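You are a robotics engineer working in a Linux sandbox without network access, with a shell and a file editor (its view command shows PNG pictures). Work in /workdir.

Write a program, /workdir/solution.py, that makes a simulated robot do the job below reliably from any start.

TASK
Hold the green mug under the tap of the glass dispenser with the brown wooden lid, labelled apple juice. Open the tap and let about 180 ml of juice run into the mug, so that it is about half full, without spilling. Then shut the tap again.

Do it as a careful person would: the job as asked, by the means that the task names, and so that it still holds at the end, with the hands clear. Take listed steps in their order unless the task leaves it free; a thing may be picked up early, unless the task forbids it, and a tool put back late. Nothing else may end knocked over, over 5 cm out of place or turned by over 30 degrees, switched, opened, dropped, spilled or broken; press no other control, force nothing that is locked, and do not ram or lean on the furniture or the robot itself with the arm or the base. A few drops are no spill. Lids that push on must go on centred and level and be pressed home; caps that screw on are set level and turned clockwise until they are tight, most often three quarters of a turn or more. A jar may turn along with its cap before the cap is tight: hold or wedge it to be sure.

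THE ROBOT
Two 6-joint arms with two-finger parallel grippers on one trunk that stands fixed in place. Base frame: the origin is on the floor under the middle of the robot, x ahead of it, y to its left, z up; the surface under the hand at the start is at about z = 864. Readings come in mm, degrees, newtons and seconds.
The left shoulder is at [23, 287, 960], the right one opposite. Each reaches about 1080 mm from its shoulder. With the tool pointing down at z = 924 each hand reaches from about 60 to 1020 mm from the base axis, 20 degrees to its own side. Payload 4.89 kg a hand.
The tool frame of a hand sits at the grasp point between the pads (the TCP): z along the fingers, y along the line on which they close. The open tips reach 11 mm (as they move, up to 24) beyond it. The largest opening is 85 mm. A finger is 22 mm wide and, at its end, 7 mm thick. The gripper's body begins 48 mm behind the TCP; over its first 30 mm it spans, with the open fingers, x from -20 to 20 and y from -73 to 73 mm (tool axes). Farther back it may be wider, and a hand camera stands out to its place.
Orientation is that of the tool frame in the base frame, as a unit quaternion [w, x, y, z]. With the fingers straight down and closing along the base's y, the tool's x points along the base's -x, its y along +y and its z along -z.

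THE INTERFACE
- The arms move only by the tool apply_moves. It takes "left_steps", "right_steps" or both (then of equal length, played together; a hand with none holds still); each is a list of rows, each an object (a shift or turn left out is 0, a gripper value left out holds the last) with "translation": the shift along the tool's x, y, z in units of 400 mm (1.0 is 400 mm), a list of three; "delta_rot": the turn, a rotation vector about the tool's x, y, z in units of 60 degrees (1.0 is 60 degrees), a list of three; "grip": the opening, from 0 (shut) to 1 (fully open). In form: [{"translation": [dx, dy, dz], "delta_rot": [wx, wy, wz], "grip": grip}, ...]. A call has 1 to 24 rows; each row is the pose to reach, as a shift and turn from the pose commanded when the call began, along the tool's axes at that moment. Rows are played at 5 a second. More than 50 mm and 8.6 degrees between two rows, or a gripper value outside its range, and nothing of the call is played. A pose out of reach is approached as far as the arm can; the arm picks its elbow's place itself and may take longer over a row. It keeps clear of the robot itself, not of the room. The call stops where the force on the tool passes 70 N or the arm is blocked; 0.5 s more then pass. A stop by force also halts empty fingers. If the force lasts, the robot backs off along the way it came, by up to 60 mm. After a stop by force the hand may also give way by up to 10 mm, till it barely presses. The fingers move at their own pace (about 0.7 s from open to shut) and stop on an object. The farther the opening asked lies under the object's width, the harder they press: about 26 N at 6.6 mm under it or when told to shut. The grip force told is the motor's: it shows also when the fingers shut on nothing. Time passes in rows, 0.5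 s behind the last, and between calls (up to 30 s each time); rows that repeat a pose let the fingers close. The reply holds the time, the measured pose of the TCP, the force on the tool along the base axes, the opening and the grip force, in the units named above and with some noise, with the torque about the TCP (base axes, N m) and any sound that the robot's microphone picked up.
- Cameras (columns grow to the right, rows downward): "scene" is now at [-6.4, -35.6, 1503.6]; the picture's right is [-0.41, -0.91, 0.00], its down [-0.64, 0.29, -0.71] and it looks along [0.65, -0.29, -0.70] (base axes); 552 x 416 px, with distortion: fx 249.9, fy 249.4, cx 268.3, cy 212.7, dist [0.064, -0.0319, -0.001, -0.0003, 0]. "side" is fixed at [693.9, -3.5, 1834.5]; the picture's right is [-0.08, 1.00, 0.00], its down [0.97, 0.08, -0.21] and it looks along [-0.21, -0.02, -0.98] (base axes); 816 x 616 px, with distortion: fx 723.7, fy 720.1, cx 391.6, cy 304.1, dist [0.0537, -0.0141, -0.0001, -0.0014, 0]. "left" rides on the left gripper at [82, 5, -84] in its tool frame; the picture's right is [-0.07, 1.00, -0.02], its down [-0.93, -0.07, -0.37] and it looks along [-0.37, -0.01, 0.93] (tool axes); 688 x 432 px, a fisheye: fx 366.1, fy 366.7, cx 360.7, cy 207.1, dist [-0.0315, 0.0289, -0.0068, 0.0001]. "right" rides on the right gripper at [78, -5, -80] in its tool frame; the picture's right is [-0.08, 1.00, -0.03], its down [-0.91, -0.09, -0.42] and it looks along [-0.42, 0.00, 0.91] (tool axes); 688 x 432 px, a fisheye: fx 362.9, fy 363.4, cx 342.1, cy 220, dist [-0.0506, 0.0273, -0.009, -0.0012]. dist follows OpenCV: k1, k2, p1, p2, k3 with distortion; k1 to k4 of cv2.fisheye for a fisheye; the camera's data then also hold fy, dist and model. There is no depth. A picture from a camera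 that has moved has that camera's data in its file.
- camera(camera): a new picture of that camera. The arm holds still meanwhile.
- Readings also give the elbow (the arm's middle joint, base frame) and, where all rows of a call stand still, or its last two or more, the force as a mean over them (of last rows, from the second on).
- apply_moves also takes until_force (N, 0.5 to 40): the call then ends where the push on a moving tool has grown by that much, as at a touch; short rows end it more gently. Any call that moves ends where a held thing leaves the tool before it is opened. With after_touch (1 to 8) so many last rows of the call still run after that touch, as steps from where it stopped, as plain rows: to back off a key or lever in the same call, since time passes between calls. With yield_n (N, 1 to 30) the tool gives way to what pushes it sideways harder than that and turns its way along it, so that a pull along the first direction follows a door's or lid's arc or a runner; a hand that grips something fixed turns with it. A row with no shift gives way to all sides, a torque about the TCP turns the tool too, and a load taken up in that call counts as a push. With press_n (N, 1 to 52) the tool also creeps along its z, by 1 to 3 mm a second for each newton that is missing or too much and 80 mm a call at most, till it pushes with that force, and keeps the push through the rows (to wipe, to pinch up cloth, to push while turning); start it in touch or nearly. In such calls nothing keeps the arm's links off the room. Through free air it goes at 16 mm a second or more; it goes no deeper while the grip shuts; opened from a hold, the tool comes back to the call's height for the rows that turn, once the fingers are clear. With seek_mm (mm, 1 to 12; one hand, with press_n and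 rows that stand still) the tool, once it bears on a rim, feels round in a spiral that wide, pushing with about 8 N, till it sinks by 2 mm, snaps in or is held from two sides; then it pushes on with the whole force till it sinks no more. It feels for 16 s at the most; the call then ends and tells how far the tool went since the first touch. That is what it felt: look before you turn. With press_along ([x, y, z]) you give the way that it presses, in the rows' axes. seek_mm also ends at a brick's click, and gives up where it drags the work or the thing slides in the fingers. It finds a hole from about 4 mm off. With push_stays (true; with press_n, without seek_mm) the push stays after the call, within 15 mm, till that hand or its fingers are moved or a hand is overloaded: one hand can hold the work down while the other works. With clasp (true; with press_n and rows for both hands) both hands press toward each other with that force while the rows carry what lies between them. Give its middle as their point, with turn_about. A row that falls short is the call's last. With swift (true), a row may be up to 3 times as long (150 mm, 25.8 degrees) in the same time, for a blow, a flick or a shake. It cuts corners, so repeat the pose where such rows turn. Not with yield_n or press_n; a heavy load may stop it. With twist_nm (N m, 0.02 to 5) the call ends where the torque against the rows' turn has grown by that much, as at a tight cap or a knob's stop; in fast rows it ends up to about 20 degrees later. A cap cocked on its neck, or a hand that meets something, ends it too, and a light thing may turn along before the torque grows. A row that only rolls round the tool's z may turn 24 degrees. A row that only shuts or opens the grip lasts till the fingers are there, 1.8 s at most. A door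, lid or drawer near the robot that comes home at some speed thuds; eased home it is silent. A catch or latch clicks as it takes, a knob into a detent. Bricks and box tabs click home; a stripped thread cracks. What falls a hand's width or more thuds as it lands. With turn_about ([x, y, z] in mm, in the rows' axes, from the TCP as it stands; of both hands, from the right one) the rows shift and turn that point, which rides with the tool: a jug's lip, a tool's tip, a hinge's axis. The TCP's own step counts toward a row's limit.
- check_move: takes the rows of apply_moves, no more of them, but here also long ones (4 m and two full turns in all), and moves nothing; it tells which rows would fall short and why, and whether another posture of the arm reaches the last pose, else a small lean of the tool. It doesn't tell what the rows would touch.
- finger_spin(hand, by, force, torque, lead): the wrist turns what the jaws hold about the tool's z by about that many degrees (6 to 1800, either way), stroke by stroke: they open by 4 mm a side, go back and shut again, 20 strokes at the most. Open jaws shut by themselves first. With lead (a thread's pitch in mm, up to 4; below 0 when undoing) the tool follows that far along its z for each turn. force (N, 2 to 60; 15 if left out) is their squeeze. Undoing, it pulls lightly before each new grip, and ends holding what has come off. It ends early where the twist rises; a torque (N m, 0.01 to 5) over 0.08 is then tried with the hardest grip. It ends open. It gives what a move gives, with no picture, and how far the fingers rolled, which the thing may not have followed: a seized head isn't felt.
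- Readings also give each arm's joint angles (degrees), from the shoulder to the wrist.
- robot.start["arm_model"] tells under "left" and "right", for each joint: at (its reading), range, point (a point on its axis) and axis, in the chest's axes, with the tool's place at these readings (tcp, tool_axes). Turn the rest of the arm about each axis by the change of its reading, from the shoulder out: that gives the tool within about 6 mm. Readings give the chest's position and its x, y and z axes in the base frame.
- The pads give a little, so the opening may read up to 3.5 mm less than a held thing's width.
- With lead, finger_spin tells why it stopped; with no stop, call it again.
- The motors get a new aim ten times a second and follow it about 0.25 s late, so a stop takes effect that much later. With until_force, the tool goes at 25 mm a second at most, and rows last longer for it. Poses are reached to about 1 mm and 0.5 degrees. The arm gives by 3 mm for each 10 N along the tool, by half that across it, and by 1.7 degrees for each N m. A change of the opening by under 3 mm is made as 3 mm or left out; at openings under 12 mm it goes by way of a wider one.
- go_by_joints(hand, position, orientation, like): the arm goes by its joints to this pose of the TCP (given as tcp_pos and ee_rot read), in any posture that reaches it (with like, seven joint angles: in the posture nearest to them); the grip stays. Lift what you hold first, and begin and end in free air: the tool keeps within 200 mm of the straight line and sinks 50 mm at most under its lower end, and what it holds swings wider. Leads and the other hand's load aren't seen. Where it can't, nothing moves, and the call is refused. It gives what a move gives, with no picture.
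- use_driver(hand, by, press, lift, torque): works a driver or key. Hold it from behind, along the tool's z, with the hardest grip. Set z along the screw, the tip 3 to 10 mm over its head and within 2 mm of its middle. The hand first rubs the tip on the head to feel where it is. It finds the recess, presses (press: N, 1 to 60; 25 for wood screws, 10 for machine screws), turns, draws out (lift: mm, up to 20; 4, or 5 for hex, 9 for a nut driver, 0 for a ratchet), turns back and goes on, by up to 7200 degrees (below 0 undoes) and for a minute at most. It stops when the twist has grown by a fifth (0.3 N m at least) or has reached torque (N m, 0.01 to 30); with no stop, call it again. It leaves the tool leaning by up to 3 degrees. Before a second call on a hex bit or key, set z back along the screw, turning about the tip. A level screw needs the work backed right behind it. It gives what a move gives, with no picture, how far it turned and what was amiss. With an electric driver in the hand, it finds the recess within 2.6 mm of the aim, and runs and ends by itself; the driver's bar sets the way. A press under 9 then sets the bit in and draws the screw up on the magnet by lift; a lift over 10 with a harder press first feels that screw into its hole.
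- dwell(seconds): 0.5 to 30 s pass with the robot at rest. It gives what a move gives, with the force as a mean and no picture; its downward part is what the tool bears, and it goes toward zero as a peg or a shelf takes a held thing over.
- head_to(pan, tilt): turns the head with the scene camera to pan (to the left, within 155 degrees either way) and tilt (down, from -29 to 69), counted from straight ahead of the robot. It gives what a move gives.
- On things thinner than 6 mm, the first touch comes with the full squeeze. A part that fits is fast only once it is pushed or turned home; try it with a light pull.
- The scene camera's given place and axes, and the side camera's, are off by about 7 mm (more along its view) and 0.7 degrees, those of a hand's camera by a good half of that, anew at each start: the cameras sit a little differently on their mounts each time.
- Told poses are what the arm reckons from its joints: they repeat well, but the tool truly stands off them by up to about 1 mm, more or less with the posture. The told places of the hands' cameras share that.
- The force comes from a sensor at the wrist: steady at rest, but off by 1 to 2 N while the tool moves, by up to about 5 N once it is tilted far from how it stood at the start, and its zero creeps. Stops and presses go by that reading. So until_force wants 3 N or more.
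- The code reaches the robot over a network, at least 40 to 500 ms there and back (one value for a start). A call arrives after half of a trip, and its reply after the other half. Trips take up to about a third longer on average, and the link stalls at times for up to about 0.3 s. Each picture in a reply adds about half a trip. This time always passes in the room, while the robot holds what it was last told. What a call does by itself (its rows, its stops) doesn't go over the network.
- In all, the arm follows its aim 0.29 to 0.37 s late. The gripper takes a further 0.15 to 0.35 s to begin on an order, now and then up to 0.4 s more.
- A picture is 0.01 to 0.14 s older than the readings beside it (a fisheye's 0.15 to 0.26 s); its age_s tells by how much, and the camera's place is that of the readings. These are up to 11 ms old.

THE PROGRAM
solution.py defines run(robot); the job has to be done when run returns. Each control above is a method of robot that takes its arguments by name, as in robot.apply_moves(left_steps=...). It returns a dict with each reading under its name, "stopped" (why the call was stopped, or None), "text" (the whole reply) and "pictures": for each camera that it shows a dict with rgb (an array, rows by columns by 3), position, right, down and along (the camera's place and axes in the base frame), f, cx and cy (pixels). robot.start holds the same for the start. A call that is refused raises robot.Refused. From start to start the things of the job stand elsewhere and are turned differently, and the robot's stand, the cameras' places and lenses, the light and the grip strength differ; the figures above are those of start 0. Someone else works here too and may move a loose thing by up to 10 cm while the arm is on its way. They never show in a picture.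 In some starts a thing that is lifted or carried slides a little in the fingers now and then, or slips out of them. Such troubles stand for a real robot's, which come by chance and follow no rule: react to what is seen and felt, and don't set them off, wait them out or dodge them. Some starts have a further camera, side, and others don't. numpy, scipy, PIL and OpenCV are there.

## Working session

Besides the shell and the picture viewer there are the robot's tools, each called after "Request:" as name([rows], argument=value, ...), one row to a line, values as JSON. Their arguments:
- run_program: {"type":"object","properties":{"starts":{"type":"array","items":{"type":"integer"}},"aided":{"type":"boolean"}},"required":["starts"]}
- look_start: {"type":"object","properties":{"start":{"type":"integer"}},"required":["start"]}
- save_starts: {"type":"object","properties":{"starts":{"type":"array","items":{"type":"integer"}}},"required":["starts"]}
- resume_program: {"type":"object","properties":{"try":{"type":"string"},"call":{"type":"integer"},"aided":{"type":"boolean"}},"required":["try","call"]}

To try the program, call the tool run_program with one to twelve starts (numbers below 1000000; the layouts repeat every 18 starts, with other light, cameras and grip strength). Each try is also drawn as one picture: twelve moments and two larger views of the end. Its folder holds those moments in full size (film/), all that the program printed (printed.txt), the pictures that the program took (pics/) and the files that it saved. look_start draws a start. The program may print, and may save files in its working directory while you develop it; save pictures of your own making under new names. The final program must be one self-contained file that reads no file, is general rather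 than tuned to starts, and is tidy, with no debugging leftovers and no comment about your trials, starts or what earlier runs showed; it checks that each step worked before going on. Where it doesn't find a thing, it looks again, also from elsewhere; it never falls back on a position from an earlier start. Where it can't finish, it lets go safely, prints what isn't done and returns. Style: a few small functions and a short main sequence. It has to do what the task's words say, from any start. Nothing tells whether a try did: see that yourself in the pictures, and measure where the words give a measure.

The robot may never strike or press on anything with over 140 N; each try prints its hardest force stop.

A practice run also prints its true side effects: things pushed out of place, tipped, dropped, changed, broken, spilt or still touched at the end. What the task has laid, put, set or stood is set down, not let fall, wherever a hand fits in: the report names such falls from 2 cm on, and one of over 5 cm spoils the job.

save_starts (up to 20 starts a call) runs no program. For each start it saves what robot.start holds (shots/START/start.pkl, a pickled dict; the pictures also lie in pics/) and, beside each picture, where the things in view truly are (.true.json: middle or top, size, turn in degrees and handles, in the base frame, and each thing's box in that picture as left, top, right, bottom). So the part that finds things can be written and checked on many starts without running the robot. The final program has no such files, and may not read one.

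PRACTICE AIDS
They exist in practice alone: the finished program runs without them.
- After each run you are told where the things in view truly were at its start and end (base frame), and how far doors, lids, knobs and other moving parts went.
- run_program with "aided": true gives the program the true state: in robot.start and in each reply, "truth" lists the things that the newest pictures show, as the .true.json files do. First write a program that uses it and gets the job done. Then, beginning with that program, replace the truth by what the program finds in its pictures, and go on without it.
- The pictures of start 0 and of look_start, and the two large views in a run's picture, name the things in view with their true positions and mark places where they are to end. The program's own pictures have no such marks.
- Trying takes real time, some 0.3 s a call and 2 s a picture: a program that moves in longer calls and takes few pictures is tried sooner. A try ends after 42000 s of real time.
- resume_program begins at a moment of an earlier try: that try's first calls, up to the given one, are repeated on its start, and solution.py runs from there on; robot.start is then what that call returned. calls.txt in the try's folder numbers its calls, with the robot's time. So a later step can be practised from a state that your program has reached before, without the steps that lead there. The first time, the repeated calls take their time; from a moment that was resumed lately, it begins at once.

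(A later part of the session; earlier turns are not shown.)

```bash
cd /workdir && cat main.py
```

```text
"""Half fill the green mug at the apple juice dispenser: one hand holds the mug, the other works the tap.

Lengths are in mm, angles in degrees. The mug is told by the middle of its rim, the dispenser by
[x, y, z, yaw]: its axis at the height of the lever's pivot, and the way one faces to look at its tap.
"""
import time
from functools import partial
from itertools import product
from typing import NamedTuple

import cv2
import numpy as np
from scipy.optimize import differential_evolution
from scipy.spatial.distance import cdist
from scipy.spatial.transform import Rotation

UP = np.array([0.0, 0.0, 1.0])
LEFT, RIGHT = 1, -1
SHOULDERS = {LEFT: np.array([60, 420, 960]), RIGHT: np.array([60, -420, 960])}
COUNTER_HEIGHT = 864
MUG_RADIUS, MUG_BORE, MUG_HEIGHT, MUG_DEPTH = 41, 37, 91, 83.5
HANDLE = [(46, 17), (59, 18), (71, 29), (70, 62), (60, 72)]  # out from the mug's axis and down from its rim
PIVOT_OUT, PIVOT_HEIGHT, SPOUT_OUT, LID_UP = 105, 185, 121, 182
GLASS, JUG = (30, 100), (46, 171)  # radius and height
GRASP_PITCH, LIFT, PINCH_UP, TAP_ANGLE = 44, 15, 31, 26
FULL_FLOW, TAP_LAG = 7.9, 1.3  # ml a second at that angle, and seconds of it that run while the lever moves
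PORTION, TOLERANCE, ML_PER_MM, ML_PER_NEWTON = 180, 15, 4.3, 100

# Tones, as weights on the logarithms of red, green and blue.
DARK, WHITE, GREY = np.array([-1.5, 0, 0]), np.array([0, 0.5, 1]), np.array([-2, 0, 0.7])
GREEN, LIGHT_GREEN = np.array([-3, 3, 0]), np.array([-3, 3.6, 0])
BROWN, PALE = np.array([1.5, 0, -1.5]), np.array([-2, 0, 4])

# Balls [x, y, z, radius] that cover a hand, in its tool frame.
HAND = np.array([[0, 47, 0, 14], [0, -47, 0, 14], [0, 55, -28, 16], [0, -55, -28, 16], [0, 52, -62, 24],
                 [0, -52, -62, 24], [0, 0, -72, 26], [0, 0, -115, 48], [0, 0, -180, 45], [87, 0, -93, 24],
                 [-36, 0, -100, 22]])


class Trouble(Exception):
    """A step did not work."""


# ---------------------------------------------------------------- geometry

def heading(yaw):
    yaw = np.radians(yaw)
    return np.stack([np.cos(yaw), np.sin(yaw), 0 * yaw], -1)


def bearing(vector):
    return np.degrees(np.arctan2(vector[..., 1], vector[..., 0]))


def wrapped(angle):
    return (angle + 180) % 360 - 180


def norm(vector):
    return np.linalg.norm(vector, axis=-1)


def line(a, b, pieces=8):
    return a + (b - a) * np.linspace(0, 1, pieces + 1)[:, None]


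def arc(centre, radius, middle=0, half=180, pieces=24):
    return centre + radius * heading(middle + np.linspace(-half, half, pieces + 1))


def grid(centre, reaches, step):
    """The points of a level patch that reaches so far from its centre along x and y."""
    return centre + np.stack(np.meshgrid(*(np.arange(-far, far, step) for far in reaches), 0.0), -1).reshape(-1, 3)


def on_dispenser(dispenser, out, up=0, around=0):
    """The point that lies so far from the dispenser's axis, above the pivot and round from the tap."""
    return dispenser[..., :3] - out * heading(dispenser[..., 3] + around) + up * UP


def legs(dispenser):
    return [(on_dispenser(dispenser, 88, -175, around), on_dispenser(dispenser, 72, -45, around))
            for around in (45, -45, 120, -120)]


class Pose(NamedTuple):
    position: np.ndarray
    axes: np.ndarray

    @property
    def yaw(self):
        return bearing(self.axes[:, 2])

    def shifted(self, shift):
        return Pose(self.position + shift, self.axes)

    def backed(self, distance):
        return self.shifted(-distance * self.axes[:, 2])

    def turned(self, centre, turn):
        turn = Rotation.from_rotvec(turn, degrees=True).as_matrix()
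        return Pose(centre + turn @ (self.position - centre), turn @ self.axes)


def aimed(position, yaw, pitch):
    """The fingers point along yaw and pitch downward, with the camera beneath them."""
    return Pose(np.array(position, float), Rotation.from_euler("ZY", [yaw, 90 + pitch], degrees=True).as_matrix())


def between(start, end, step=35):
    shift, turn = end.position - start.position, Rotation.from_matrix(end.axes @ start.axes.T).as_rotvec(degrees=True)
    count = int(max(norm(shift) / step, norm(turn) / 8)) + 1
    return [start.turned(start.position, turn * k / count).shifted(shift * k / count) for k in range(1, count + 1)]


def on_lever(dispenser, askew, pitch, angle=0):
    """The pose that pinches the lever by its sides when it is pulled forward by angle."""
    pinch = aimed(on_dispenser(dispenser, PIVOT_OUT, PINCH_UP), dispenser[3] + askew, pitch).backed(10)
    return pinch.turned(on_dispenser(dispenser, PIVOT_OUT), angle * heading(dispenser[3] - 90))


def before_lever(dispenser, askew, pitch):
    """The pose near that pinch from which the camera sees the lever and down into the mug."""
    pose = on_lever(dispenser, askew, pitch + 5).backed(62)
    return pose.shifted(14 * pose.axes[:, 0])


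class Grip(NamedTuple):
    """A way to hold the mug."""
    out: float  # from the TCP to the mug's axis
    depth: float  # of the TCP under the rim
    width: float  # of what lies between the pads
    handle_angles: tuple  # from the handle round to the fingers

    def on(self, mug, yaw):
        return aimed(mug - self.out * heading(yaw) - self.depth * UP, yaw, GRASP_PITCH)

    def mug(self, pose):
        return pose.position + self.out * heading(pose.yaw) + self.depth * UP

    def holds(self, opening):
        return abs(opening - self.width) < 4

    def under_spout(self, dispenser, askew, short):
        """The pose that holds the mug under the spout, with its middle short of the stream by so much."""
        stream, yaw = on_dispenser(dispenser, SPOUT_OUT, MUG_HEIGHT + LIFT - PIVOT_HEIGHT), dispenser[3] + askew
        return self.on(stream - short * heading(yaw), yaw)


BY_BODY = Grip(0, 21, 81, (*range(-45, 46, 5), *range(135, 226, 5)))
BY_HANDLE = Grip(74, 38, 11, (180,))


# ---------------------------------------------------------------- seeing

class View:
    """A picture with its camera, in the base frame or in the frame given by origin and axes."""

    def __init__(self, picture, origin=0, axes=np.eye(3)):
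        self.picture = picture
        self.eye = (np.array(picture["position"]) - origin) @ axes
        self.axes = np.array([picture["right"], picture["down"], picture["along"]]) @ axes
        self.tones = np.log(cv2.GaussianBlur(picture["rgb"].astype(np.float32), (0, 0), 0.7) + 8)

    def pixels(self, points):
        x, y, z = np.moveaxis((points - self.eye) @ self.axes.T, -1, 0)
        lens, off_axis = self.picture, np.hypot(x, y) + 1e-9
        angle, terms = np.minimum(np.arctan2(off_axis, z), 1.3), lens["dist"]
        if lens["model"] != "fisheye":
            angle, terms = np.minimum(np.tan(angle), 1.7), terms[:2]
        scale = angle * np.polyval([*terms[::-1], 1], angle ** 2) / off_axis
        return np.stack([lens["cx"] + lens["f"] * x * scale, lens["cy"] + lens["fy"] * y * scale], -1)

    def at(self, pixels):
        """Log colours at these pixels, NaN outside the picture."""
        return cv2.remap(self.tones, pixels.astype(np.float32), None, cv2.INTER_LINEAR, borderValue=[np.nan] * 3)

    def contrast(self, curve, tone, width):
        """For each piece of a curve, from -1 to 1: how much more of the tone lies within width on its left."""
        pixels = self.pixels(curve)
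        middle, left = (pixels[:, 1:] + pixels[:, :-1]) / 2, np.diff(pixels, axis=1)[..., ::-1] * [1, -1]
        left /= norm(left)[..., None] + 1e-9
        width = width * self.picture["f"] / norm(curve[:, :1] - self.eye)[..., None]
        steps = [self.at(middle + left * np.minimum(gap, width)) - self.at(middle - left * gap)
                 for gap in (1.2, 1.5 + 0.3 * width, 1.5 + width)]
        return np.nan_to_num(np.tanh(np.array(steps) @ tone)).mean(0)


def match(outline, views, candidates):
    """How well the outline of each candidate lies on edges in the views, from -1 to 1."""
    candidates = np.atleast_2d(candidates)[:, None]
    return np.hstack([view.contrast(*edge) for view in views for edge in outline(candidates, view.eye)]).mean(1)


def fit(outline, views, guess, spread):
    """The values within guess +- spread whose outline matches the views best, and that match."""
    bounds = np.stack([np.subtract(guess, spread), np.add(guess, spread)], 1)
    best = differential_evolution(lambda values: -match(outline, views, values.T), bounds, x0=guess, seed=0,
                                  strategy="rand1bin", popsize=25, maxiter=200, tol=0.003, recombination=0.9,
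                                  polish=False, vectorized=True, updating="deferred")
    return best.x, -best.fun


def scan(outline, views, low, high):
    """The single value from low to high whose outline matches the views best, and that match."""
    values = np.linspace(low, high, 721)
    matches = match(outline, views, values[:, None])
    return values[matches.argmax()], matches.max()


def likely_places(outline, view, places, count=4):
    """Those of the places that match an outline best."""
    matches = match(outline, [view], places)
    for _ in range(count):
        place = places[matches.argmax()]
        matches[norm(places - place) < 80] = -1
        yield place


def search(outline, view, places, spread):
    """The best few fits of an outline near these places, as (place, match), the best first."""
    return sorted((fit(outline, [view], place, spread) for place in likely_places(outline, view, places)),
                  key=lambda found: -found[1])


def greenness(view, mug):
    """From -1 to 1: how green the near side of a mug at this place looks."""
    side = arc(mug - 35 * UP, MUG_RADIUS, bearing(view.eye - mug), 40, 8)
    return np.tanh(np.median(np.nan_to_num(view.at(view.pixels(side[None])) @ GREEN)))


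def flanks(foot, top, radius, eye, pieces=8):
    """The two sides of a rod as seen from eye."""
    side = np.cross(top - foot, eye - foot)
    distance = (norm(side) / norm(top - foot))[..., None]
    side = side / norm(side)[..., None] * radius / np.sqrt(np.maximum(1 - (radius / distance) ** 2, 0.3))
    return [line(foot + side, top + side, pieces), line(top - side, foot - side, pieces)]


def finger_outline(shift, eye):
    """The open pads in the tool frame, for a camera that sits off its told place by shift."""
    pad = np.array([[-11, 42.5, -12], [-11, 42.5, 10], [11, 42.5, 10], [11, 49.5, 10], [11, 49.5, 2]])
    return [(line(a, b, int(norm(b - a) / 3)) - shift, GREY, 5)
            for corners in (pad[::-1], pad * [1, -1, 1]) for a, b in zip(corners, corners[1:])]


def rim_outline(mug, eye):
    far_side = bearing(mug - eye)
    return [(arc(mug - UP, MUG_BORE + 1, far_side, 130, 20), WHITE, 8),
            (arc(mug, MUG_RADIUS + 0.4, far_side, 100, 16), GREEN, 2)]


def mug_outline(mug, eye):
    sides = flanks(mug - 75 * UP, mug - 5 * UP, MUG_RADIUS, eye, 8)
    return rim_outline(mug, eye) + [(side, (GREEN + DARK) / 2, 15) for side in sides]


def handle_outline(mug, yaw, eye):
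    bow = [mug + out * heading(yaw[..., 0]) - down * UP for out, down in HANDLE]
    return [(side, LIGHT_GREEN, 5) for a, b in zip(bow, bow[1:]) for side in flanks(a, b, 5, eye, 4)]


def juice_outline(mug, depth, eye):
    return [(arc(mug - depth * UP, MUG_BORE + 0.3, bearing(mug - eye), 25, 16), -3 * WHITE, 0.5)]


def glass_outline(radius, height, foot, eye):
    top = foot + height * UP
    ends = [arc(top, radius + 2, bearing(top - eye), 80, 8), arc(foot, radius - 2, bearing(eye - foot), 80, 8)]
    return [(curve, PALE, 5) for curve in ends + flanks(foot, top, radius, eye, 6)]


def lid_outline(middle, eye):
    return [(arc(middle, 66), BROWN, 15)]


def lever_outline(dispenser, angle, eye):
    foot, top = on_dispenser(dispenser, PIVOT_OUT, 3), on_dispenser(dispenser, PIVOT_OUT + 44 * np.radians(angle), 46)
    askew = np.radians(bearing(foot - eye) - dispenser[..., 3])[..., None]
    right, left = flanks(foot, top, 2 + 6.2 * abs(np.cos(askew)) + 1.7 * abs(np.sin(askew)), eye, 16)
    return [(right, DARK, 6), (left, DARK, 6), (line(right[:, -1:], left[:, :1]), DARK, 6)]


def stand_outline(dispenser, eye):
    axis = dispenser[..., :3]
    ring = [arc(axis - 34 * UP, 70, bearing(eye - axis), -60, 16), arc(axis - 42 * UP, 74, bearing(eye - axis), 60, 16)]
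    rods = [side for leg in legs(dispenser) for side in flanks(*leg, 4, eye, 6)]
    return [(curve, DARK, 4) for curve in ring + rods] + lever_outline(dispenser, 0, eye)


def dispenser_outline(dispenser, eye):
    axis = dispenser[..., :3]
    label = arc(axis + 75 * UP, 75, dispenser[..., 3] + 180, 42, 8)
    label = np.hstack([label, label[:, -1:] + 25 * UP, label[:, ::-1] + 50 * UP, label[:, :1] + 25 * UP, label[:, :1]])
    return stand_outline(dispenser, eye) + lid_outline(axis + LID_UP * UP, eye) + [(label, 2 * WHITE, 12)]


def edge_outline(height, edge, eye):
    """The counter's front edge, given the way that leads across it and its distance from the robot."""
    middle, along = edge[..., 1:] * heading(edge[..., 0]) + height * UP, 700 * heading(edge[..., 0] - 90)
    return [(line(middle - along, middle + along, 40), -GREEN, 40)]


# ---------------------------------------------------------------- planning

def balls(centres, radius):
    return np.insert(np.atleast_2d(centres), 3, radius, axis=1)


def cheapest(plans):
    return min(plans, key=lambda plan: plan[0])


def crowding(some, others):
    """About 1 for each of some balls that touches another, fading with the gap."""
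    gaps = cdist(some[:, :3], others[:, :3]) - some[:, 3:] - others[:, 3]
    return np.exp(-gaps.min(1) / 8).sum()


def dispenser_balls(dispenser, height, margin):
    axis, tap = dispenser[:3], line(on_dispenser(dispenser, SPOUT_OUT, -28), on_dispenser(dispenser, PIVOT_OUT, 35), 3)
    return np.vstack([balls(line(axis, axis + height * UP, 3), 80 + margin), balls(tap, 11 + margin),
                      *[balls(line(*leg, 6), 7 + margin) for leg in legs(dispenser)]])


def rack_balls(dispenser, across):
    """The room taken by the cereal rack on the wall beside the dispenser."""
    return balls([dispenser[:3] + 50 * heading(across) + right * heading(across - 90) + up * UP
                  for right, up in product((350, 520), (0, 130))], 115)


def arm_balls(side, pose):
    """The hand, wrist and forearm at this pose, and how far the arm is stretched."""
    shoulder, wrist = SHOULDERS[side], pose.backed(242).position
    splay = side * np.degrees(np.arcsin(min(1, 134 / norm((wrist - shoulder)[:2]))))
    hinge = heading(bearing(wrist - shoulder) + splay + 90)
    link = np.cross(hinge, pose.axes[:, 2])
    knee = wrist + 100 * link / norm(link)
    span = knee + 134 * side * hinge - shoulder
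    elbow = shoulder + span / 2 + np.cross(span, hinge) * np.sqrt(max(0, (408 / norm(span)) ** 2 - 0.25))
    hand = balls(pose.position + HAND[:, :3] @ pose.axes.T, HAND[:, 3])
    forearm = balls(line(elbow, shoulder + span, 4)[:-1], 44)
    return np.vstack([hand, balls([wrist, knee, shoulder + span], 52), forearm]), norm(span)
< truncated lines 345-461 >
...f.measured_pose()
                return False
        return True

    def go(self, poses, opening=None):
        if not self.follow(poses, opening):
            raise Trouble(f"the {self.name} arm did not get through ({self.reply['stopped']})")

    def move(self, pose, opening=None, step=30):
        self.go(between(self.pose, pose, step), opening)

    def feel_to(self, pose, step=10):
        """Go slowly, and tell whether the pose was reached without a touch."""
        return self.follow(between(self.pose, pose, step), until_force=5)

    def grip(self, opening):
        self.follow([self.pose] * 2, opening)
        return self.read("gripper_width")

    def draw_back(self, opening=85, distance=80):
        """Let go, go back along the fingers and open them fully."""
        self.grip(opening)
        self.follow(between(self.pose, self.pose.backed(distance), 15))
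        self.grip(85)

    def rise(self):
        """Go straight up, clear of whatever the fingers hang in or behind, then back and aside."""
        (x, y, _), (near, _, high) = self.pose.position, self.parking.position
        stops = [self.pose, *(Pose(np.array([ahead, y, high]), self.pose.axes) for ahead in (x, min(x, near)))]
        self.follow([pose for a, b in zip(stops, stops[1:] + [self.parking]) for pose in between(a, b, 25)])
        self.look()

    def load(self):
        self.reply = self.robot.dwell(seconds=0.5)
        return -self.read("mean force")[2]

    def look(self):
        """A view from the open hand, with the camera's place corrected by how the fingers appear in it."""
        self.reply = self.robot.dwell(seconds=0.5)
        self.pose = self.measured_pose()
        view = View(self.robot.camera(camera=self.name)["pictures"][self.name])
        self.finger_views.append(View(view.picture, *self.pose))
        view.eye += self.pose.axes @ fit(finger_outline, self.finger_views[-4:], [0, 0, 0], 14)[0]
        return view


# ---------------------------------------------------------------- the job

class Counter:
    """Where the things on the counter stand."""

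    def __init__(self, view):
        self.across = fit(partial(edge_outline, COUNTER_HEIGHT), [view], [0, 400], [70, 350])[0][0]
        top = grid([750, 0, COUNTER_HEIGHT], (550, 800), 8)
        lids = likely_places(lid_outline, view, top + (PIVOT_HEIGHT + LID_UP) * UP)
        fits = [fit(dispenser_outline, [view], [*(lid - LID_UP * UP), self.across], [50, 30, 15, 80]) for lid in lids]
        self.dispenser, dispenser_match = max(fits, key=lambda found: found[1])
        mugs = search(mug_outline, view, top + MUG_HEIGHT * UP, [30, 30, 20])
        _, self.mug, mug_match = cheapest((norm(mug - self.dispenser[:3]) / 3000 - greenness(view, mug) / 5 - quality,
                                           mug, quality) for mug, quality in mugs)
        self.handle, _ = scan(partial(handle_outline, self.mug), [view], -180, 180)
        beside = [*(self.dispenser[:3] + 310 * heading(self.across + 90)), self.across]
        self.to_water_filter = fit(stand_outline, [view], beside, [110, 110, 3, 70])[0] - self.dispenser
        self.glassware = [balls(line(foot + radius * UP, foot + (height - 0.7 * radius) * UP, 2), 1.3 * radius)
                          for radius, height in (GLASS, JUG)
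                          for foot, quality in search(partial(glass_outline, radius, height), view, top, 10)
                          if quality > 0.6 and norm((foot - self.mug)[:2]) > MUG_RADIUS + radius]
        self.found = mug_match > 0.45 and dispenser_match > 0.45

    def obstacles(self):
        return np.vstack([dispenser_balls(self.dispenser, 140, 0), rack_balls(self.dispenser, self.across),
                          dispenser_balls(self.dispenser + self.to_water_filter, 190, 28), *self.glassware])

    def measure_dispenser(self, views, spread):
        dispenser, quality = fit(stand_outline, views, self.dispenser, spread)
        if quality < 0.35:
            raise Trouble("the dispenser was not seen where it was expected")
        self.dispenser = dispenser

    def find_mug(self, views):
        """Look for the mug round where it last stood, and tell whether it was found."""
        nearby = grid([*self.mug[:2], self.dispenser[2] - PIVOT_HEIGHT + MUG_HEIGHT], (280, 280), 4)
        mug, quality = search(mug_outline, views[-1], nearby, [12, 12, 3])[0]
        if quality > 0.38:
            self.mug, self.handle = mug, scan(partial(handle_outline, mug), views, -180, 180)[0]
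        return quality > 0.38

    def confirm_mug(self, overview, close_view):
        """Measure the mug in both views, and tell whether it still stands in the second as it did in the first."""
        self.mug, _ = fit(mug_outline, [overview, close_view], self.mug, 5)
        handle, quality = scan(partial(handle_outline, self.mug), [close_view], -180, 180)
        turned = quality > 0.45 and abs(wrapped(handle - self.handle)) > 25
        return match(mug_outline, [close_view], self.mug) > 0.2 and not turned


class Job:
    def __init__(self, robot):
        self.robot, self.hands = robot, {side: Hand(robot, side) for side in (LEFT, RIGHT)}
        self.opener, self.holder = self.hands.values()
        self.holding = self.placed = self.tap_open = False
        self.amount = self.time_open = 0

    def head_views(self):
        for pan, tilt in ((0, 40), (25, 32), (-25, 32), (0, 55)):
            self.robot.head_to(pan=pan, tilt=tilt)
            yield View(self.robot.camera(camera="scene")["pictures"]["scene"])

    def survey(self):
        for view in self.head_views():
            self.counter = Counter(view)
            if self.counter.found:
                return
        raise Trouble("the upright mug and the juice dispenser were not both found")

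    def obstacles(self, hand):
        other_arm, _ = arm_balls(-hand.side, self.hands[-hand.side].pose)
        return np.vstack([self.counter.obstacles(), other_arm, balls(self.counter.mug - 40 * UP, 55)])

    def way(self, hand, pose):
        there = norm(pose.position - hand.pose.position) < 8
        return [] if there else plan_way(hand.side, hand.pose, pose, self.obstacles(hand))

    def look_from(self, hand, pose):
        hand.go(self.way(hand, pose))
        return hand.look()

    def take_stance(self):
        """Share the work out between the hands, and plan the next carry of the mug."""
        dispenser, scene = self.counter.dispenser, (self.counter.mug, self.counter.handle, self.counter.obstacles())
        (side, grip, *hold), (opener, *self.pinch) = plan_stance(dispenser, *scene)
        goal = grip.under_spout(dispenser, *hold)
        side, self.grip, self.grasp, self.end = plan_carry(side, grip, goal, *scene)
        self.holder, self.opener, self.last_carry = self.hands[side], self.hands[opener], self.end is goal

    def at_lever(self, angle=0):
        return on_lever(self.counter.dispenser, *self.pinch, angle)

    def inspect_dispenser(self):
        """Measure the dispenser from two places close by."""
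        self.take_stance()
        views = []
        for distance, spread in ((130, [45, 45, 30, 12]), (0, [12, 12, 10, 5])):
            pose = before_lever(self.counter.dispenser, *self.pinch)
            views.append(self.look_from(self.opener, pose.shifted(-distance * heading(pose.yaw))))
            self.counter.measure_dispenser(views, spread)

    def approach_mug(self):
        """Bring the open hand before the mug, wherever that stands now, and give the pose that grasps it."""
        counter, views = self.counter, []
        for higher in np.outer([0, 25, 50, 10, 35], UP):
            hand = self.make_room()
            overview = self.look_from(hand, plan_overview(hand.side, counter.mug + higher, self.obstacles(hand)))
            if counter.find_mug([*views, overview]):
                self.take_stance()
                views = [self.look_from(self.make_room(), self.grasp.backed(80).shifted(higher))]
                if counter.confirm_mug(overview, *views):
                    return self.grip.on(counter.mug, self.grasp.yaw)
        raise Trouble("the mug was not seen standing where it was expected")

    def fetch_mug(self):
        """Take the mug and carry it; tell whether it still hangs in the fingers, clear of the counter, at the end."""
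        grasp, hand, grip = self.approach_mug(), self.holder, self.grip
        hand.grip(min(85, grip.width + 34))
        self.holding = hand.feel_to(grasp) and grip.holds(hand.grip(grip.width - 9))
        if not self.holding or not hand.follow(between(grasp, grasp.shifted(LIFT * UP), 6)):
            return False
        arrived = hand.follow(plan_way(hand.side, hand.pose, self.end, self.counter.obstacles(), grip), until_force=6)
        clear = arrived and hand.feel_to(self.end.shifted(-6 * UP), step=1.5) and hand.follow([self.end])
        self.counter.mug = grip.mug(hand.pose)
        return clear and grip.holds(hand.read("gripper_width"))

    def place_mug(self):
        """Bring the mug toward the spout. It stays held there, unless only one hand can reach that far."""
        self.release_mug()
        placed = self.fetch_mug() and self.last_carry
        if not self.holding:
            self.holder.draw_back()
        elif not placed or self.holder is self.opener:
            self.release_mug()
        self.placed = placed

    def release_mug(self):
        """Stand a held mug on the counter where it is, and draw the hand back."""
        if self.holding:
            self.holder.feel_to(self.holder.pose.shifted(-(LIFT + 8) * UP), step=1.5)
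            self.counter.mug = self.grip.mug(self.holder.pose)
            self.holder.draw_back()
        self.holding = self.placed = False

    def park(self, hand):
        hand.follow(self.way(hand, hand.parking), opening=85)

    def make_room(self):
        """Park the other hand, and give the one that handles the mug."""
        self.park(self.hands[-self.holder.side])
        return self.holder

    def let_go(self):
        self.make_room()
        self.release_mug()
        self.park(self.holder)

    def look_at_tap(self):
        """See whether the mug is under the spout and how much it holds; give the lever's angle."""
        counter = self.counter
        view = self.look_from(self.opener, before_lever(counter.dispenser, *self.pinch))
        self.weight = self.holder.load()
        counter.measure_dispenser([view], [20, 20, 0.5, 6])
        mug, quality = fit(rim_outline, [view], counter.mug, [25, 25, 0.5])
        self.placed &= quality > 0.28 and norm((mug - on_dispenser(counter.dispenser, SPOUT_OUT))[:2]) < 27
        depth, quality = scan(partial(juice_outline, mug), [view], 12, 68)
        seen = (MUG_DEPTH - depth) * ML_PER_MM
        if quality > 0.4 and 0.5 * self.amount < seen < 1.3 * FULL_FLOW * self.time_open:
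            self.amount = seen
        return scan(partial(lever_outline, counter.dispenser), [view], -15, 30)[0]

    def let_run(self, amount):
        """Wait with the tap open for the amount to run, and give the flow and how long it ran.

        The growing weight of a held mug tells the flow. If it drops or stops growing, the mug has slipped.
        """
        opened, flow = self.opener.reply["clock"] - TAP_LAG, FULL_FLOW
        times, weights = [TAP_LAG], [self.weight]
        while (rest := amount / max(flow, FULL_FLOW) - times[-1]) > 2:
            weights.append(self.holder.load())
            times.append(self.holder.reply["clock"] - opened)
            if self.holding:
                growth = np.polyfit(times[1:], weights[1:], 1)[0] * ML_PER_NEWTON if len(times) > 6 else flow
                self.placed = growth > 1.5 and weights[-1] > weights[-2] - 1
                if not self.placed:
                    return FULL_FLOW, times[-1]
                flow = growth
        time.sleep(max(rest, 0))
        return flow, times[-1] + max(rest, 0)

    def work_tap(self, amount, ajar=0):
        """Pinch the lever, let the amount run, and press the lever home."""
        hand = self.opener
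        hand.move(self.at_lever(ajar).backed(40), opening=42, step=12)
        pinched = hand.feel_to(self.at_lever(ajar)) and 13 < hand.grip(9) < 23
        self.tap_open = True
        try:
            if pinched and amount and hand.follow(between(hand.pose, self.at_lever(TAP_ANGLE))):
                flow, seconds = self.let_run(amount)
                self.amount += flow * seconds
                self.time_open += seconds
        finally:
            if pinched:
                hand.follow(between(hand.pose, self.at_lever()) + between(self.at_lever(), self.at_lever(-5), 1.5))
            hand.draw_back(opening=42, distance=70)
        if not pinched:
            raise Trouble("the tap's lever could not be taken")

    def see_tap_shut(self):
        """See that a lever that has been worked stands as it did before, and press it again if it does not."""
        for _ in range(3 if self.tap_open else 0):
            ajar = self.look_at_tap() - self.shut_angle
            self.tap_open = ajar > 2.2
            if not self.tap_open:
                break
            self.work_tap(0, ajar)
        if self.tap_open:
            raise Trouble("the tap does not shut")

    def fill_mug(self):
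        for _ in range(10):
            self.see_tap_shut()
            missing = PORTION - self.amount
            if missing < TOLERANCE:
                return
            if not self.placed:
                self.place_mug()
            if self.placed:
                self.shut_angle = max(0, self.look_at_tap())
            if self.placed:
                self.work_tap(missing)
        raise Trouble("the mug did not get its portion")

    def shortcomings(self):
        """What is not as the task asks."""
        if not self.amount:
            yield "no juice is in the mug"
        else:
            if abs(self.amount - PORTION) > 2 * TOLERANCE:
                yield f"the mug holds about {self.amount:.0f} ml"
            if self.last_carry and self.holder is self.opener:
                yield "the mug stood under the tap instead of being held, as only one hand reaches there"
            if not any(fit(mug_outline, [view], self.counter.mug, 30)[1] > 0.45 for view in self.head_views()):
                yield "the mug was not seen standing at the end"
        if self.tap_open:
            yield "the tap was not seen shut"


def run(robot):
    job = Job(robot)
    for hand in job.hands.values():
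        hand.rise()
    for _ in range(3):
        try:
            job.survey()
            job.inspect_dispenser()
            job.fill_mug()
            break
        except (Trouble, robot.Refused) as trouble:
            print(f"Setback: {trouble}.")
        finally:
            job.let_go()
    undone = "; ".join(job.shortcomings())
    print(f"Not done: {undone}." if undone else f"Done: about {job.amount:.0f} ml are in the mug, the tap is shut.")
```

```bash
cd /workdir && sed -n 340,465p main.py; cat dev.py; cat t27.py; cat ed.py; cat mont.py
```

```text
    elbow = shoulder + span / 2 + np.cross(span, hinge) * np.sqrt(max(0, (408 / norm(span)) ** 2 - 0.25))
    hand = balls(pose.position + HAND[:, :3] @ pose.axes.T, HAND[:, 3])
    forearm = balls(line(elbow, shoulder + span, 4)[:-1], 44)
    return np.vstack([hand, balls([wrist, knee, shoulder + span], 52), forearm]), norm(span)


def strain(side, pose, obstacles):
    """Near 0 for a pose that is within easy reach and clear of obstacles, 1 or more at the limit of either."""
    arm, stretch = arm_balls(side, pose)
    return crowding(arm, obstacles) + np.exp((stretch - 812) / 4) + np.exp((230 - stretch) / 20)


def grasp_cost(side, pose, easy_yaw, obstacles):
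    coming = sum(strain(side, pose.backed(distance), obstacles) for distance in (0, 40, 80))
    return 2 * coming + (wrapped(pose.yaw - easy_yaw) / 100) ** 2


def grasps(side, grip, mug, handle, easy_yaw, obstacles):
    """The poses that take the mug in this grip, as (cost, pose); it costs more to have a finger near the handle."""
    for angle in grip.handle_angles:
        pose = grip.on(mug, handle + angle)
        yield grasp_cost(side, pose, easy_yaw, obstacles) + (wrapped(2 * angle) / 110) ** 4, pose


def plan_carry(side, grip, goal, mug, handle, obstacles):
    """The side, grip, grasp and end of the next carry: to the goal, or first to where that grip is easier to take."""
    cost, grasp = cheapest(grasps(side, grip, mug, handle, goal.yaw, obstacles))
    plans = [(cost, (side, grip, grasp, goal))]
    for helper in SHOULDERS if cost > 2 else ():
        takes = [take for take in grasps(helper, BY_BODY, mug, handle, goal.yaw, obstacles) if take[0] < cost - 2]
        for short, misfit in product((0, 60, 120), range(-120, 121, 20)):
            place, yaw = grip.mug(goal) - short * heading(goal.yaw) - LIFT * UP, goal.yaw + misfit
            later = 2 + min(grasp_cost(side, grip.on(place, yaw), goal.yaw, obstacles), 3) + abs(misfit) / 50
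            for taking, grasp in sorted(takes, key=lambda take: take[0])[:12]:
                end = BY_BODY.on(place, grasp.yaw - handle + yaw + 180)
                leaving = grasp_cost(helper, end, goal.yaw, obstacles)
                plans.append((taking + leaving + later, (helper, BY_BODY, grasp, end.shifted(LIFT * UP))))
    return cheapest(plans)[1]


def plan_stance(dispenser, mug, handle, obstacles):
    """The sides that hold the mug and work the tap, each with its values for under_spout and on_lever."""
    holds, pinches = {}, {}
    for side, grip in product(SHOULDERS, (BY_BODY, BY_HANDLE)):
        fetching, _ = cheapest(grasps(side, grip, mug, handle, dispenser[3] - 40 * side, obstacles))
        fetching = min(fetching, 1) + 1.9 * (grip is BY_HANDLE)
        for askew, short in product(range(-70, 71, 10), (10, 18)):
            pose = grip.under_spout(dispenser, askew, short)
            tightness = max(strain(side, pose.backed(distance), obstacles) for distance in (0, 40, 80))
            cost = fetching + tightness + (askew / 150) ** 2 + short / 30
            holds[side, grip, askew, short] = cost, arm_balls(side, pose)[0]
    for side, askew, pitch in product(SHOULDERS, range(-30, 31, 10), range(40, 61, 5)):
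        shut, opened = (on_lever(dispenser, askew, pitch, angle) for angle in (0, TAP_ANGLE))
        cost = sum(strain(side, pose, obstacles) for pose in (before_lever(dispenser, askew, pitch), shut, opened))
        pinches[side, askew, pitch] = cost + (askew / 40) ** 2 - pitch / 60, arm_balls(side, opened)[0]

    def cost_together(hold, pinch):
        if hold[0] == pinch[0]:
            return 4.5
        crossed = hold[0] * (hold[2] - pinch[1]) > 0
        return np.inf if crossed else crowding(holds[hold][1], pinches[pinch][1])

    return cheapest((holds[hold][0] + pinches[pinch][0] + cost_together(hold, pinch), (hold, pinch))
                    for hold, pinch in product(holds, pinches))[1]


def plan_overview(side, mug, obstacles):
    """A pose from which the hand's camera looks down on the mug."""
    plans = []
    for askew, pitch in product(range(-60, 61, 15), (85, 70, 55, 45)):
        pose = aimed(mug - 45 * UP, bearing(mug - SHOULDERS[side]) + askew, pitch).backed(255)
        pose = pose.shifted(10 * pose.axes[:, 0])
        plans.append((10 * strain(side, pose, obstacles) + (askew / 150) ** 2 - pitch / 200, pose))
    return cheapest(plans)[1]


def plan_way(side, start, end, obstacles, grip=None):
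    """The poses of a way that is bent once if that keeps it clearer; a mug in the grip is carried at one height."""
    step = 15 if grip else 30
    straight = between(start, end, step)
    detours = [distance * heading(yaw) + rise * UP
               for distance, yaw, rise in product((40, 90), range(0, 360, 45), [0] if grip else [0, 60])]
    bends = [straight[len(straight) // 2].shifted(detour) for detour in detours]
    ways = [straight] + [between(start, bend, step) + between(bend, end, step) for bend in bends]

    def cost(pose):
        carrying = crowding(balls(grip.mug(pose) - 56 * UP, 74), obstacles) if grip else 0
        return 0.1 + strain(side, pose, obstacles) + carrying

    return cheapest((sum(map(cost, way)), way) for way in ways)[1]


# ---------------------------------------------------------------- moving

class Hand:
    def __init__(self, robot, side):
        self.robot, self.side, self.name = robot, side, "left" if side > 0 else "right"
        self.reply = robot.start
        self.pose, self.parking = self.measured_pose(), aimed([380, 320 * side, 1320], -20 * side, 62)
        self.finger_views = [View(robot.start["pictures"][self.name], *self.pose)]

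    def read(self, reading):
        return np.array(self.reply[f"{self.name}_{reading}"])

    def measured_pose(self):
        return Pose(self.read("tcp_pos"), Rotation.from_quat(np.roll(self.read("ee_rot"), -1)).as_matrix())

    def row(self, pose, opening):
        turn = Rotation.from_matrix(self.pose.axes.T @ pose.axes).as_rotvec(degrees=True)
        row = {"translation": ((pose.position - self.pose.position) @ self.pose.axes / 400).tolist(),
               "delta_rot": (turn / 60).tolist()}
        return row if opening is None else {**row, "grip": opening / 85}

    def follow(self, poses, opening=None, **options):
        """Go through the poses, and tell whether the last was reached."""
        for first in range(0, len(poses), 24):
            part = poses[first:first + 24]
            steps = {f"{self.name}_steps": [self.row(pose, opening) for pose in part]}
            self.reply, self.pose = self.robot.apply_moves(**steps, **options), part[-1]
            if self.reply["stopped"] or norm(self.read("tcp_pos") - self.pose.position) > 10:
                self.pose = self.measured_pose()
                return False
        return True

    def go(self, poses, opening=None):
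        if not self.follow(poses, opening):


# ======== development harness
import builtins, pickle, sys
np.set_printoptions(suppress=True, linewidth=200, precision=1)
def log(*a):
    with open('log.txt', 'a') as f: builtins.print(*a, file=f)
_fit, _run, _fits = fit, run, []
def fit(outline, views, guess, spread):
    return note(outline, views, *_fit(outline, views, guess, spread))
_scan = scan
def scan(outline, views, a, b):
    x, m = _scan(outline, views, a, b); note(outline, views, np.array([x]), m); return x, m
def note(outline, views, x, m):
    name = getattr(outline, 'func', outline).__name__[:-8]
    if name not in ('glass', 'edge') and (m > .4 or name not in ('mug', 'dispenser') or len(views) > 1):
        log(f'  fit{len(_fits)}', name, x, f'{m:.2f}', [round(float(match(outline, [v], x)[0]), 2) for v in views] if len(views) > 1 else '')
        v = views[-1]
        _fits.append((name, v.picture['_n'], [v.pixels(e[0]).reshape(-1, 2) for e in outline(np.array(x)[None, None], v.eye)], x, m, v.eye.copy()))
    return x, m
class Spy:
    def __init__(s, r): s.r, s.start, s.Refused, s.n = r, r.start, r.Refused, 0
    def __getattr__(s, k):
        def call(**kw):
            s.n += 1
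            r = getattr(s.r, k)(**kw)
            if k == 'apply_moves':
                h = 'left' if 'left_steps' in kw else 'right'
                log(s.n, r['clock'], h[0].upper(), len(kw[h + '_steps']), kw.get('until_force', ''), r[h + '_tcp_pos'], 'F', r[h + '_contact_force'], 'w', r[h + '_gripper_width'], r[h + '_grasp_force'], r['stopped'] or '', r.get('sound', ''))
            elif k == 'dwell':
                log(s.n, r['clock'], 'dwell', r['left_mean force'], r['right_mean force'])
            elif k == 'camera':
                for p in r['pictures'].values(): p['_n'] = s.n
                log(s.n, 'camera', kw['camera'])
            T = {t['name']: t for t in r.get('truth', [])}
            if k == 'camera' and 'mug' in T:
                m = T['mug']; log('   TRUE mug', np.array(m['centre']) - Rotation.from_euler('z', m['yaw'], degrees=True).apply([13, -4, 0]) + [0, 0, 45], (m['yaw'] - 35 + 180) % 360 - 180, m['tilt'])
            if 'juice dispenser tap' in T and (k == 'camera' or T['juice dispenser tap']['now'] != getattr(s, 'now', 0)):
                t = T['juice dispenser tap']; y = (bearing(np.array(t['axis'])) + 270) % 360 - 180; s.__dict__['now'] = t['now']
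                log('   TRUE tap', np.array([*(t['pivot'] + 105 * heading(y)), y]), t['now'])
            return r
        return 0 if k == 'now' else call
_ps = plan_stance
def plan_stance(*a):
    r = _ps(*a); log('  stance', (r[0][0], 'H' if r[0][1].out else 'B', *r[0][2:]), r[1]); return r
_pg = plan_carry
def plan_carry(*a):
    r = _pg(*a); log(f'  grasp yaw', f"{'L' if r[0] > 0 else 'R'}{'h' if r[1].out else ''}{r[2].yaw:.0f}" + ('' if r[3] is a[2] else f'>{r[3].yaw:.0f}')); return r
def run(robot):
    try: _run(Spy(robot))
    finally: pickle.dump(_fits, open('fits.pkl', 'wb'))
def _wrap(name):
    f = getattr(Job, name)
    def g(self, *a, **k):
        r = f(self, *a, **k); log('== ' + name, r if not isinstance(r, Pose) else '', f'amount {self.amount:.0f} flow - placed {self.placed}'); return r
    setattr(Job, name, g)
for _n in ('fetch_mug', 'look_at_tap', 'work_tap'): _wrap(_n)
import json,cv2,numpy as np,main as M
from functools import partial
np.set_printoptions(suppress=True,precision=2,linewidth=220)
def V(p):
    j=json.load(open(p[:-4]+'.json')); j['rgb']=cv2.imread(p)[...,::-1].copy(); return M.View(j)
if __name__=='__main__':
    d='runs/027_start303/pics/'
    ang=np.arange(-180,180,15.)
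    print('true handle about',6-35); print(ang)
    for n in ('009_scene','013_right','022_left','026_left','030_left','034_left'):
        v=V(d+n+'.png'); mug,q=M.fit(M.mug_outline,[v],[419,153,952],[15,15,6])
        h,hq=M.scan(partial(M.handle_outline,mug),[v],-180,180)
        print(n,mug,round(q,2),h,round(hq,2),'at true',M.scan(partial(M.handle_outline,mug),[v],-40,-18))
class Ed:
    def __init__(s,p='main.py'): s.p=p; s.t=open(p).read()
    def rep(s,a,b):
        assert a in s.t,a
        s.t=s.t.replace(a,b)
    def span(s,a,b,new):
        i=s.t.index(a); j=s.t.index(b,i) if b else len(s.t); s.t=s.t[:i]+new+s.t[j:]
    def save(s): open(s.p,'w').write(s.t)
import sys,cv2,numpy as np
def mont(ims,cols=2,out='pics/m.png',names=None):
    h=max(i.shape[0] for i in ims); w=max(i.shape[1] for i in ims)
    rows=-(-len(ims)//cols); M=np.zeros((rows*h,cols*w,3),np.uint8)
    for k,i in enumerate(ims):
        y,x=k//cols*h,k%cols*w; M[y:y+i.shape[0],x:x+i.shape[1]]=i
        if names: cv2.putText(M,str(names[k]),(x+4,y+14),0,.45,(0,255,255),1)
    cv2.imwrite(out,M)
if __name__=='__main__':
    fs=sys.argv[3:]; sc=float(sys.argv[2])
    mont([cv2.resize(cv2.imread(f),None,fx=sc,fy=sc,interpolation=cv2.INTER_AREA if sc<1 else cv2.INTER_CUBIC) for f in fs],int(sys.argv[1]),names=[f.replace('runs/','').replace('/pics','') for f in fs])
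```

```bash
cd /workdir && ls runs/030_start403/pics/*.png runs/030_start411/pics/*.png runs/014_start8/pics/*.png runs/019_start15/pics/*.png runs/016_start34/pics/*.png runs/017_start34/pics/*.png | tr '\n' ' '; cat runs/030_start403/printed.txt; cat runs/030_start411/printed.txt; ls runs/030_start403
```

```text
runs/014_start8/pics/000_left.png runs/014_start8/pics/000_right.png runs/014_start8/pics/000_scene.png runs/014_start8/pics/000_side.png runs/014_start8/pics/003_left.png runs/014_start8/pics/007_right.png runs/014_start8/pics/009_scene.png runs/014_start8/pics/013_left.png runs/014_start8/pics/016_left.png runs/014_start8/pics/021_right.png runs/014_start8/pics/025_right.png runs/014_start8/pics/029_right.png runs/016_start34/pics/000_left.png runs/016_start34/pics/000_right.png runs/016_start34/pics/000_scene.png runs/016_start34/pics/000_side.png runs/016_start34/pics/003_left.png runs/016_start34/pics/007_right.png runs/016_start34/pics/009_scene.png runs/016_start34/pics/013_right.png runs/016_start34/pics/017_right.png runs/016_start34/pics/034_right.png runs/017_start34/pics/000_left.png runs/017_start34/pics/000_right.png runs/017_start34/pics/000_scene.png runs/017_start34/pics/000_side.png runs/017_start34/pics/003_left.png runs/017_start34/pics/007_right.png runs/017_start34/pics/009_scene.png runs/017_start34/pics/013_right.png runs/017_start34/pics/018_right.png runs/017_start34/pics/035_right.png runs/017_start34/pics/044_right.png runs/017_start34/pics/061_right.png runs/019_start15/pics/000_left.png runs/019_start15/pics/000_right.png runs/019_start15/pics/000_scene.png runs/019_start15/pics/000_side.png runs/019_start15/pics/003_left.png runs/019_start15/pics/007_right.png runs/019_start15/pics/009_scene.png runs/019_start15/pics/013_right.png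 runs/019_start15/pics/016_right.png runs/019_start15/pics/021_left.png runs/019_start15/pics/025_left.png runs/019_start15/pics/029_left.png runs/019_start15/pics/033_scene.png runs/019_start15/pics/035_scene.png runs/019_start15/pics/038_scene.png runs/019_start15/pics/041_scene.png runs/019_start15/pics/044_scene.png runs/019_start15/pics/047_scene.png runs/019_start15/pics/050_scene.png runs/019_start15/pics/053_scene.png runs/030_start403/pics/000_left.png runs/030_start403/pics/000_right.png runs/030_start403/pics/000_scene.png runs/030_start403/pics/000_side.png runs/030_start403/pics/003_left.png runs/030_start403/pics/007_right.png runs/030_start403/pics/010_scene.png runs/030_start403/pics/014_left.png runs/030_start403/pics/018_left.png runs/030_start403/pics/023_right.png runs/030_start403/pics/027_right.png runs/030_start403/pics/031_right.png runs/030_start403/pics/034_right.png runs/030_start403/pics/045_right.png runs/030_start403/pics/048_right.png runs/030_start403/pics/052_right.png runs/030_start403/pics/056_right.png runs/030_start403/pics/060_right.png runs/030_start403/pics/063_right.png runs/030_start403/pics/067_right.png runs/030_start403/pics/071_right.png runs/030_start403/pics/074_right.png runs/030_start403/pics/078_scene.png runs/030_start403/pics/082_left.png runs/030_start403/pics/085_left.png runs/030_start403/pics/090_right.png runs/030_start403/pics/094_right.png runs/030_start403/pics/097_right.png runs/030_start403/pics/101_right.png runs/030_start403/pics/104_right.png runs/030_start403/pics/108_right.png runs/030_start403/pics/111_right.png runs/030_start403/pics/115_right.png runs/030_start403/pics/118_right.png runs/030_start403/pics/122_right.png runs/030_start403/pics/125_scene.png runs/030_start403/pics/128_left.png runs/030_start403/pics/132_left.png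 runs/030_start403/pics/137_right.png runs/030_start403/pics/140_right.png runs/030_start403/pics/143_right.png runs/030_start403/pics/147_right.png runs/030_start403/pics/150_right.png runs/030_start403/pics/153_right.png runs/030_start403/pics/157_right.png runs/030_start403/pics/160_right.png runs/030_start403/pics/163_right.png runs/030_start403/pics/167_right.png runs/030_start411/pics/000_left.png runs/030_start411/pics/000_right.png runs/030_start411/pics/000_scene.png runs/030_start411/pics/000_side.png runs/030_start411/pics/003_left.png runs/030_start411/pics/007_right.png runs/030_start411/pics/009_scene.png runs/030_start411/pics/013_right.png runs/030_start411/pics/016_right.png runs/030_start411/pics/021_left.png runs/030_start411/pics/025_left.png runs/030_start411/pics/029_left.png runs/030_start411/pics/032_left.png runs/030_start411/pics/036_left.png runs/030_start411/pics/039_left.png runs/030_start411/pics/043_scene.png runs/030_start411/pics/046_scene.png runs/030_start411/pics/049_scene.png runs/030_start411/pics/052_scene.png runs/030_start411/pics/054_scene.png runs/030_start411/pics/056_scene.png runs/030_start411/pics/059_scene.png runs/030_start411/pics/062_scene.png Setback: the mug was not seen standing where it was expected.
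Setback: the mug was not seen standing where it was expected.
Setback: the mug was not seen standing where it was expected.
Not done: no juice is in the mug.
Setback: the mug was not seen standing where it was expected.
Setback: the upright mug and the juice dispenser were not both found.
Setback: the upright mug and the juice dispenser were not both found.
Not done: no juice is in the mug.
calls.txt
film
film.png
pics
printed.txt
solution.py
```

```bash
cd /workdir && python3 mont.py 3 0.8 runs/030_start403/pics/{023_right,027_right,031_right,078_scene}.png runs/030_start411/pics/{021_left,025_left,029_left,043_scene}.png runs/014_start8/pics/029_right.png runs/019_start15/pics/029_left.png runs/016_start34/pics/034_right.png runs/017_start34/pics/044_right.png
```

```text
(no output)
```

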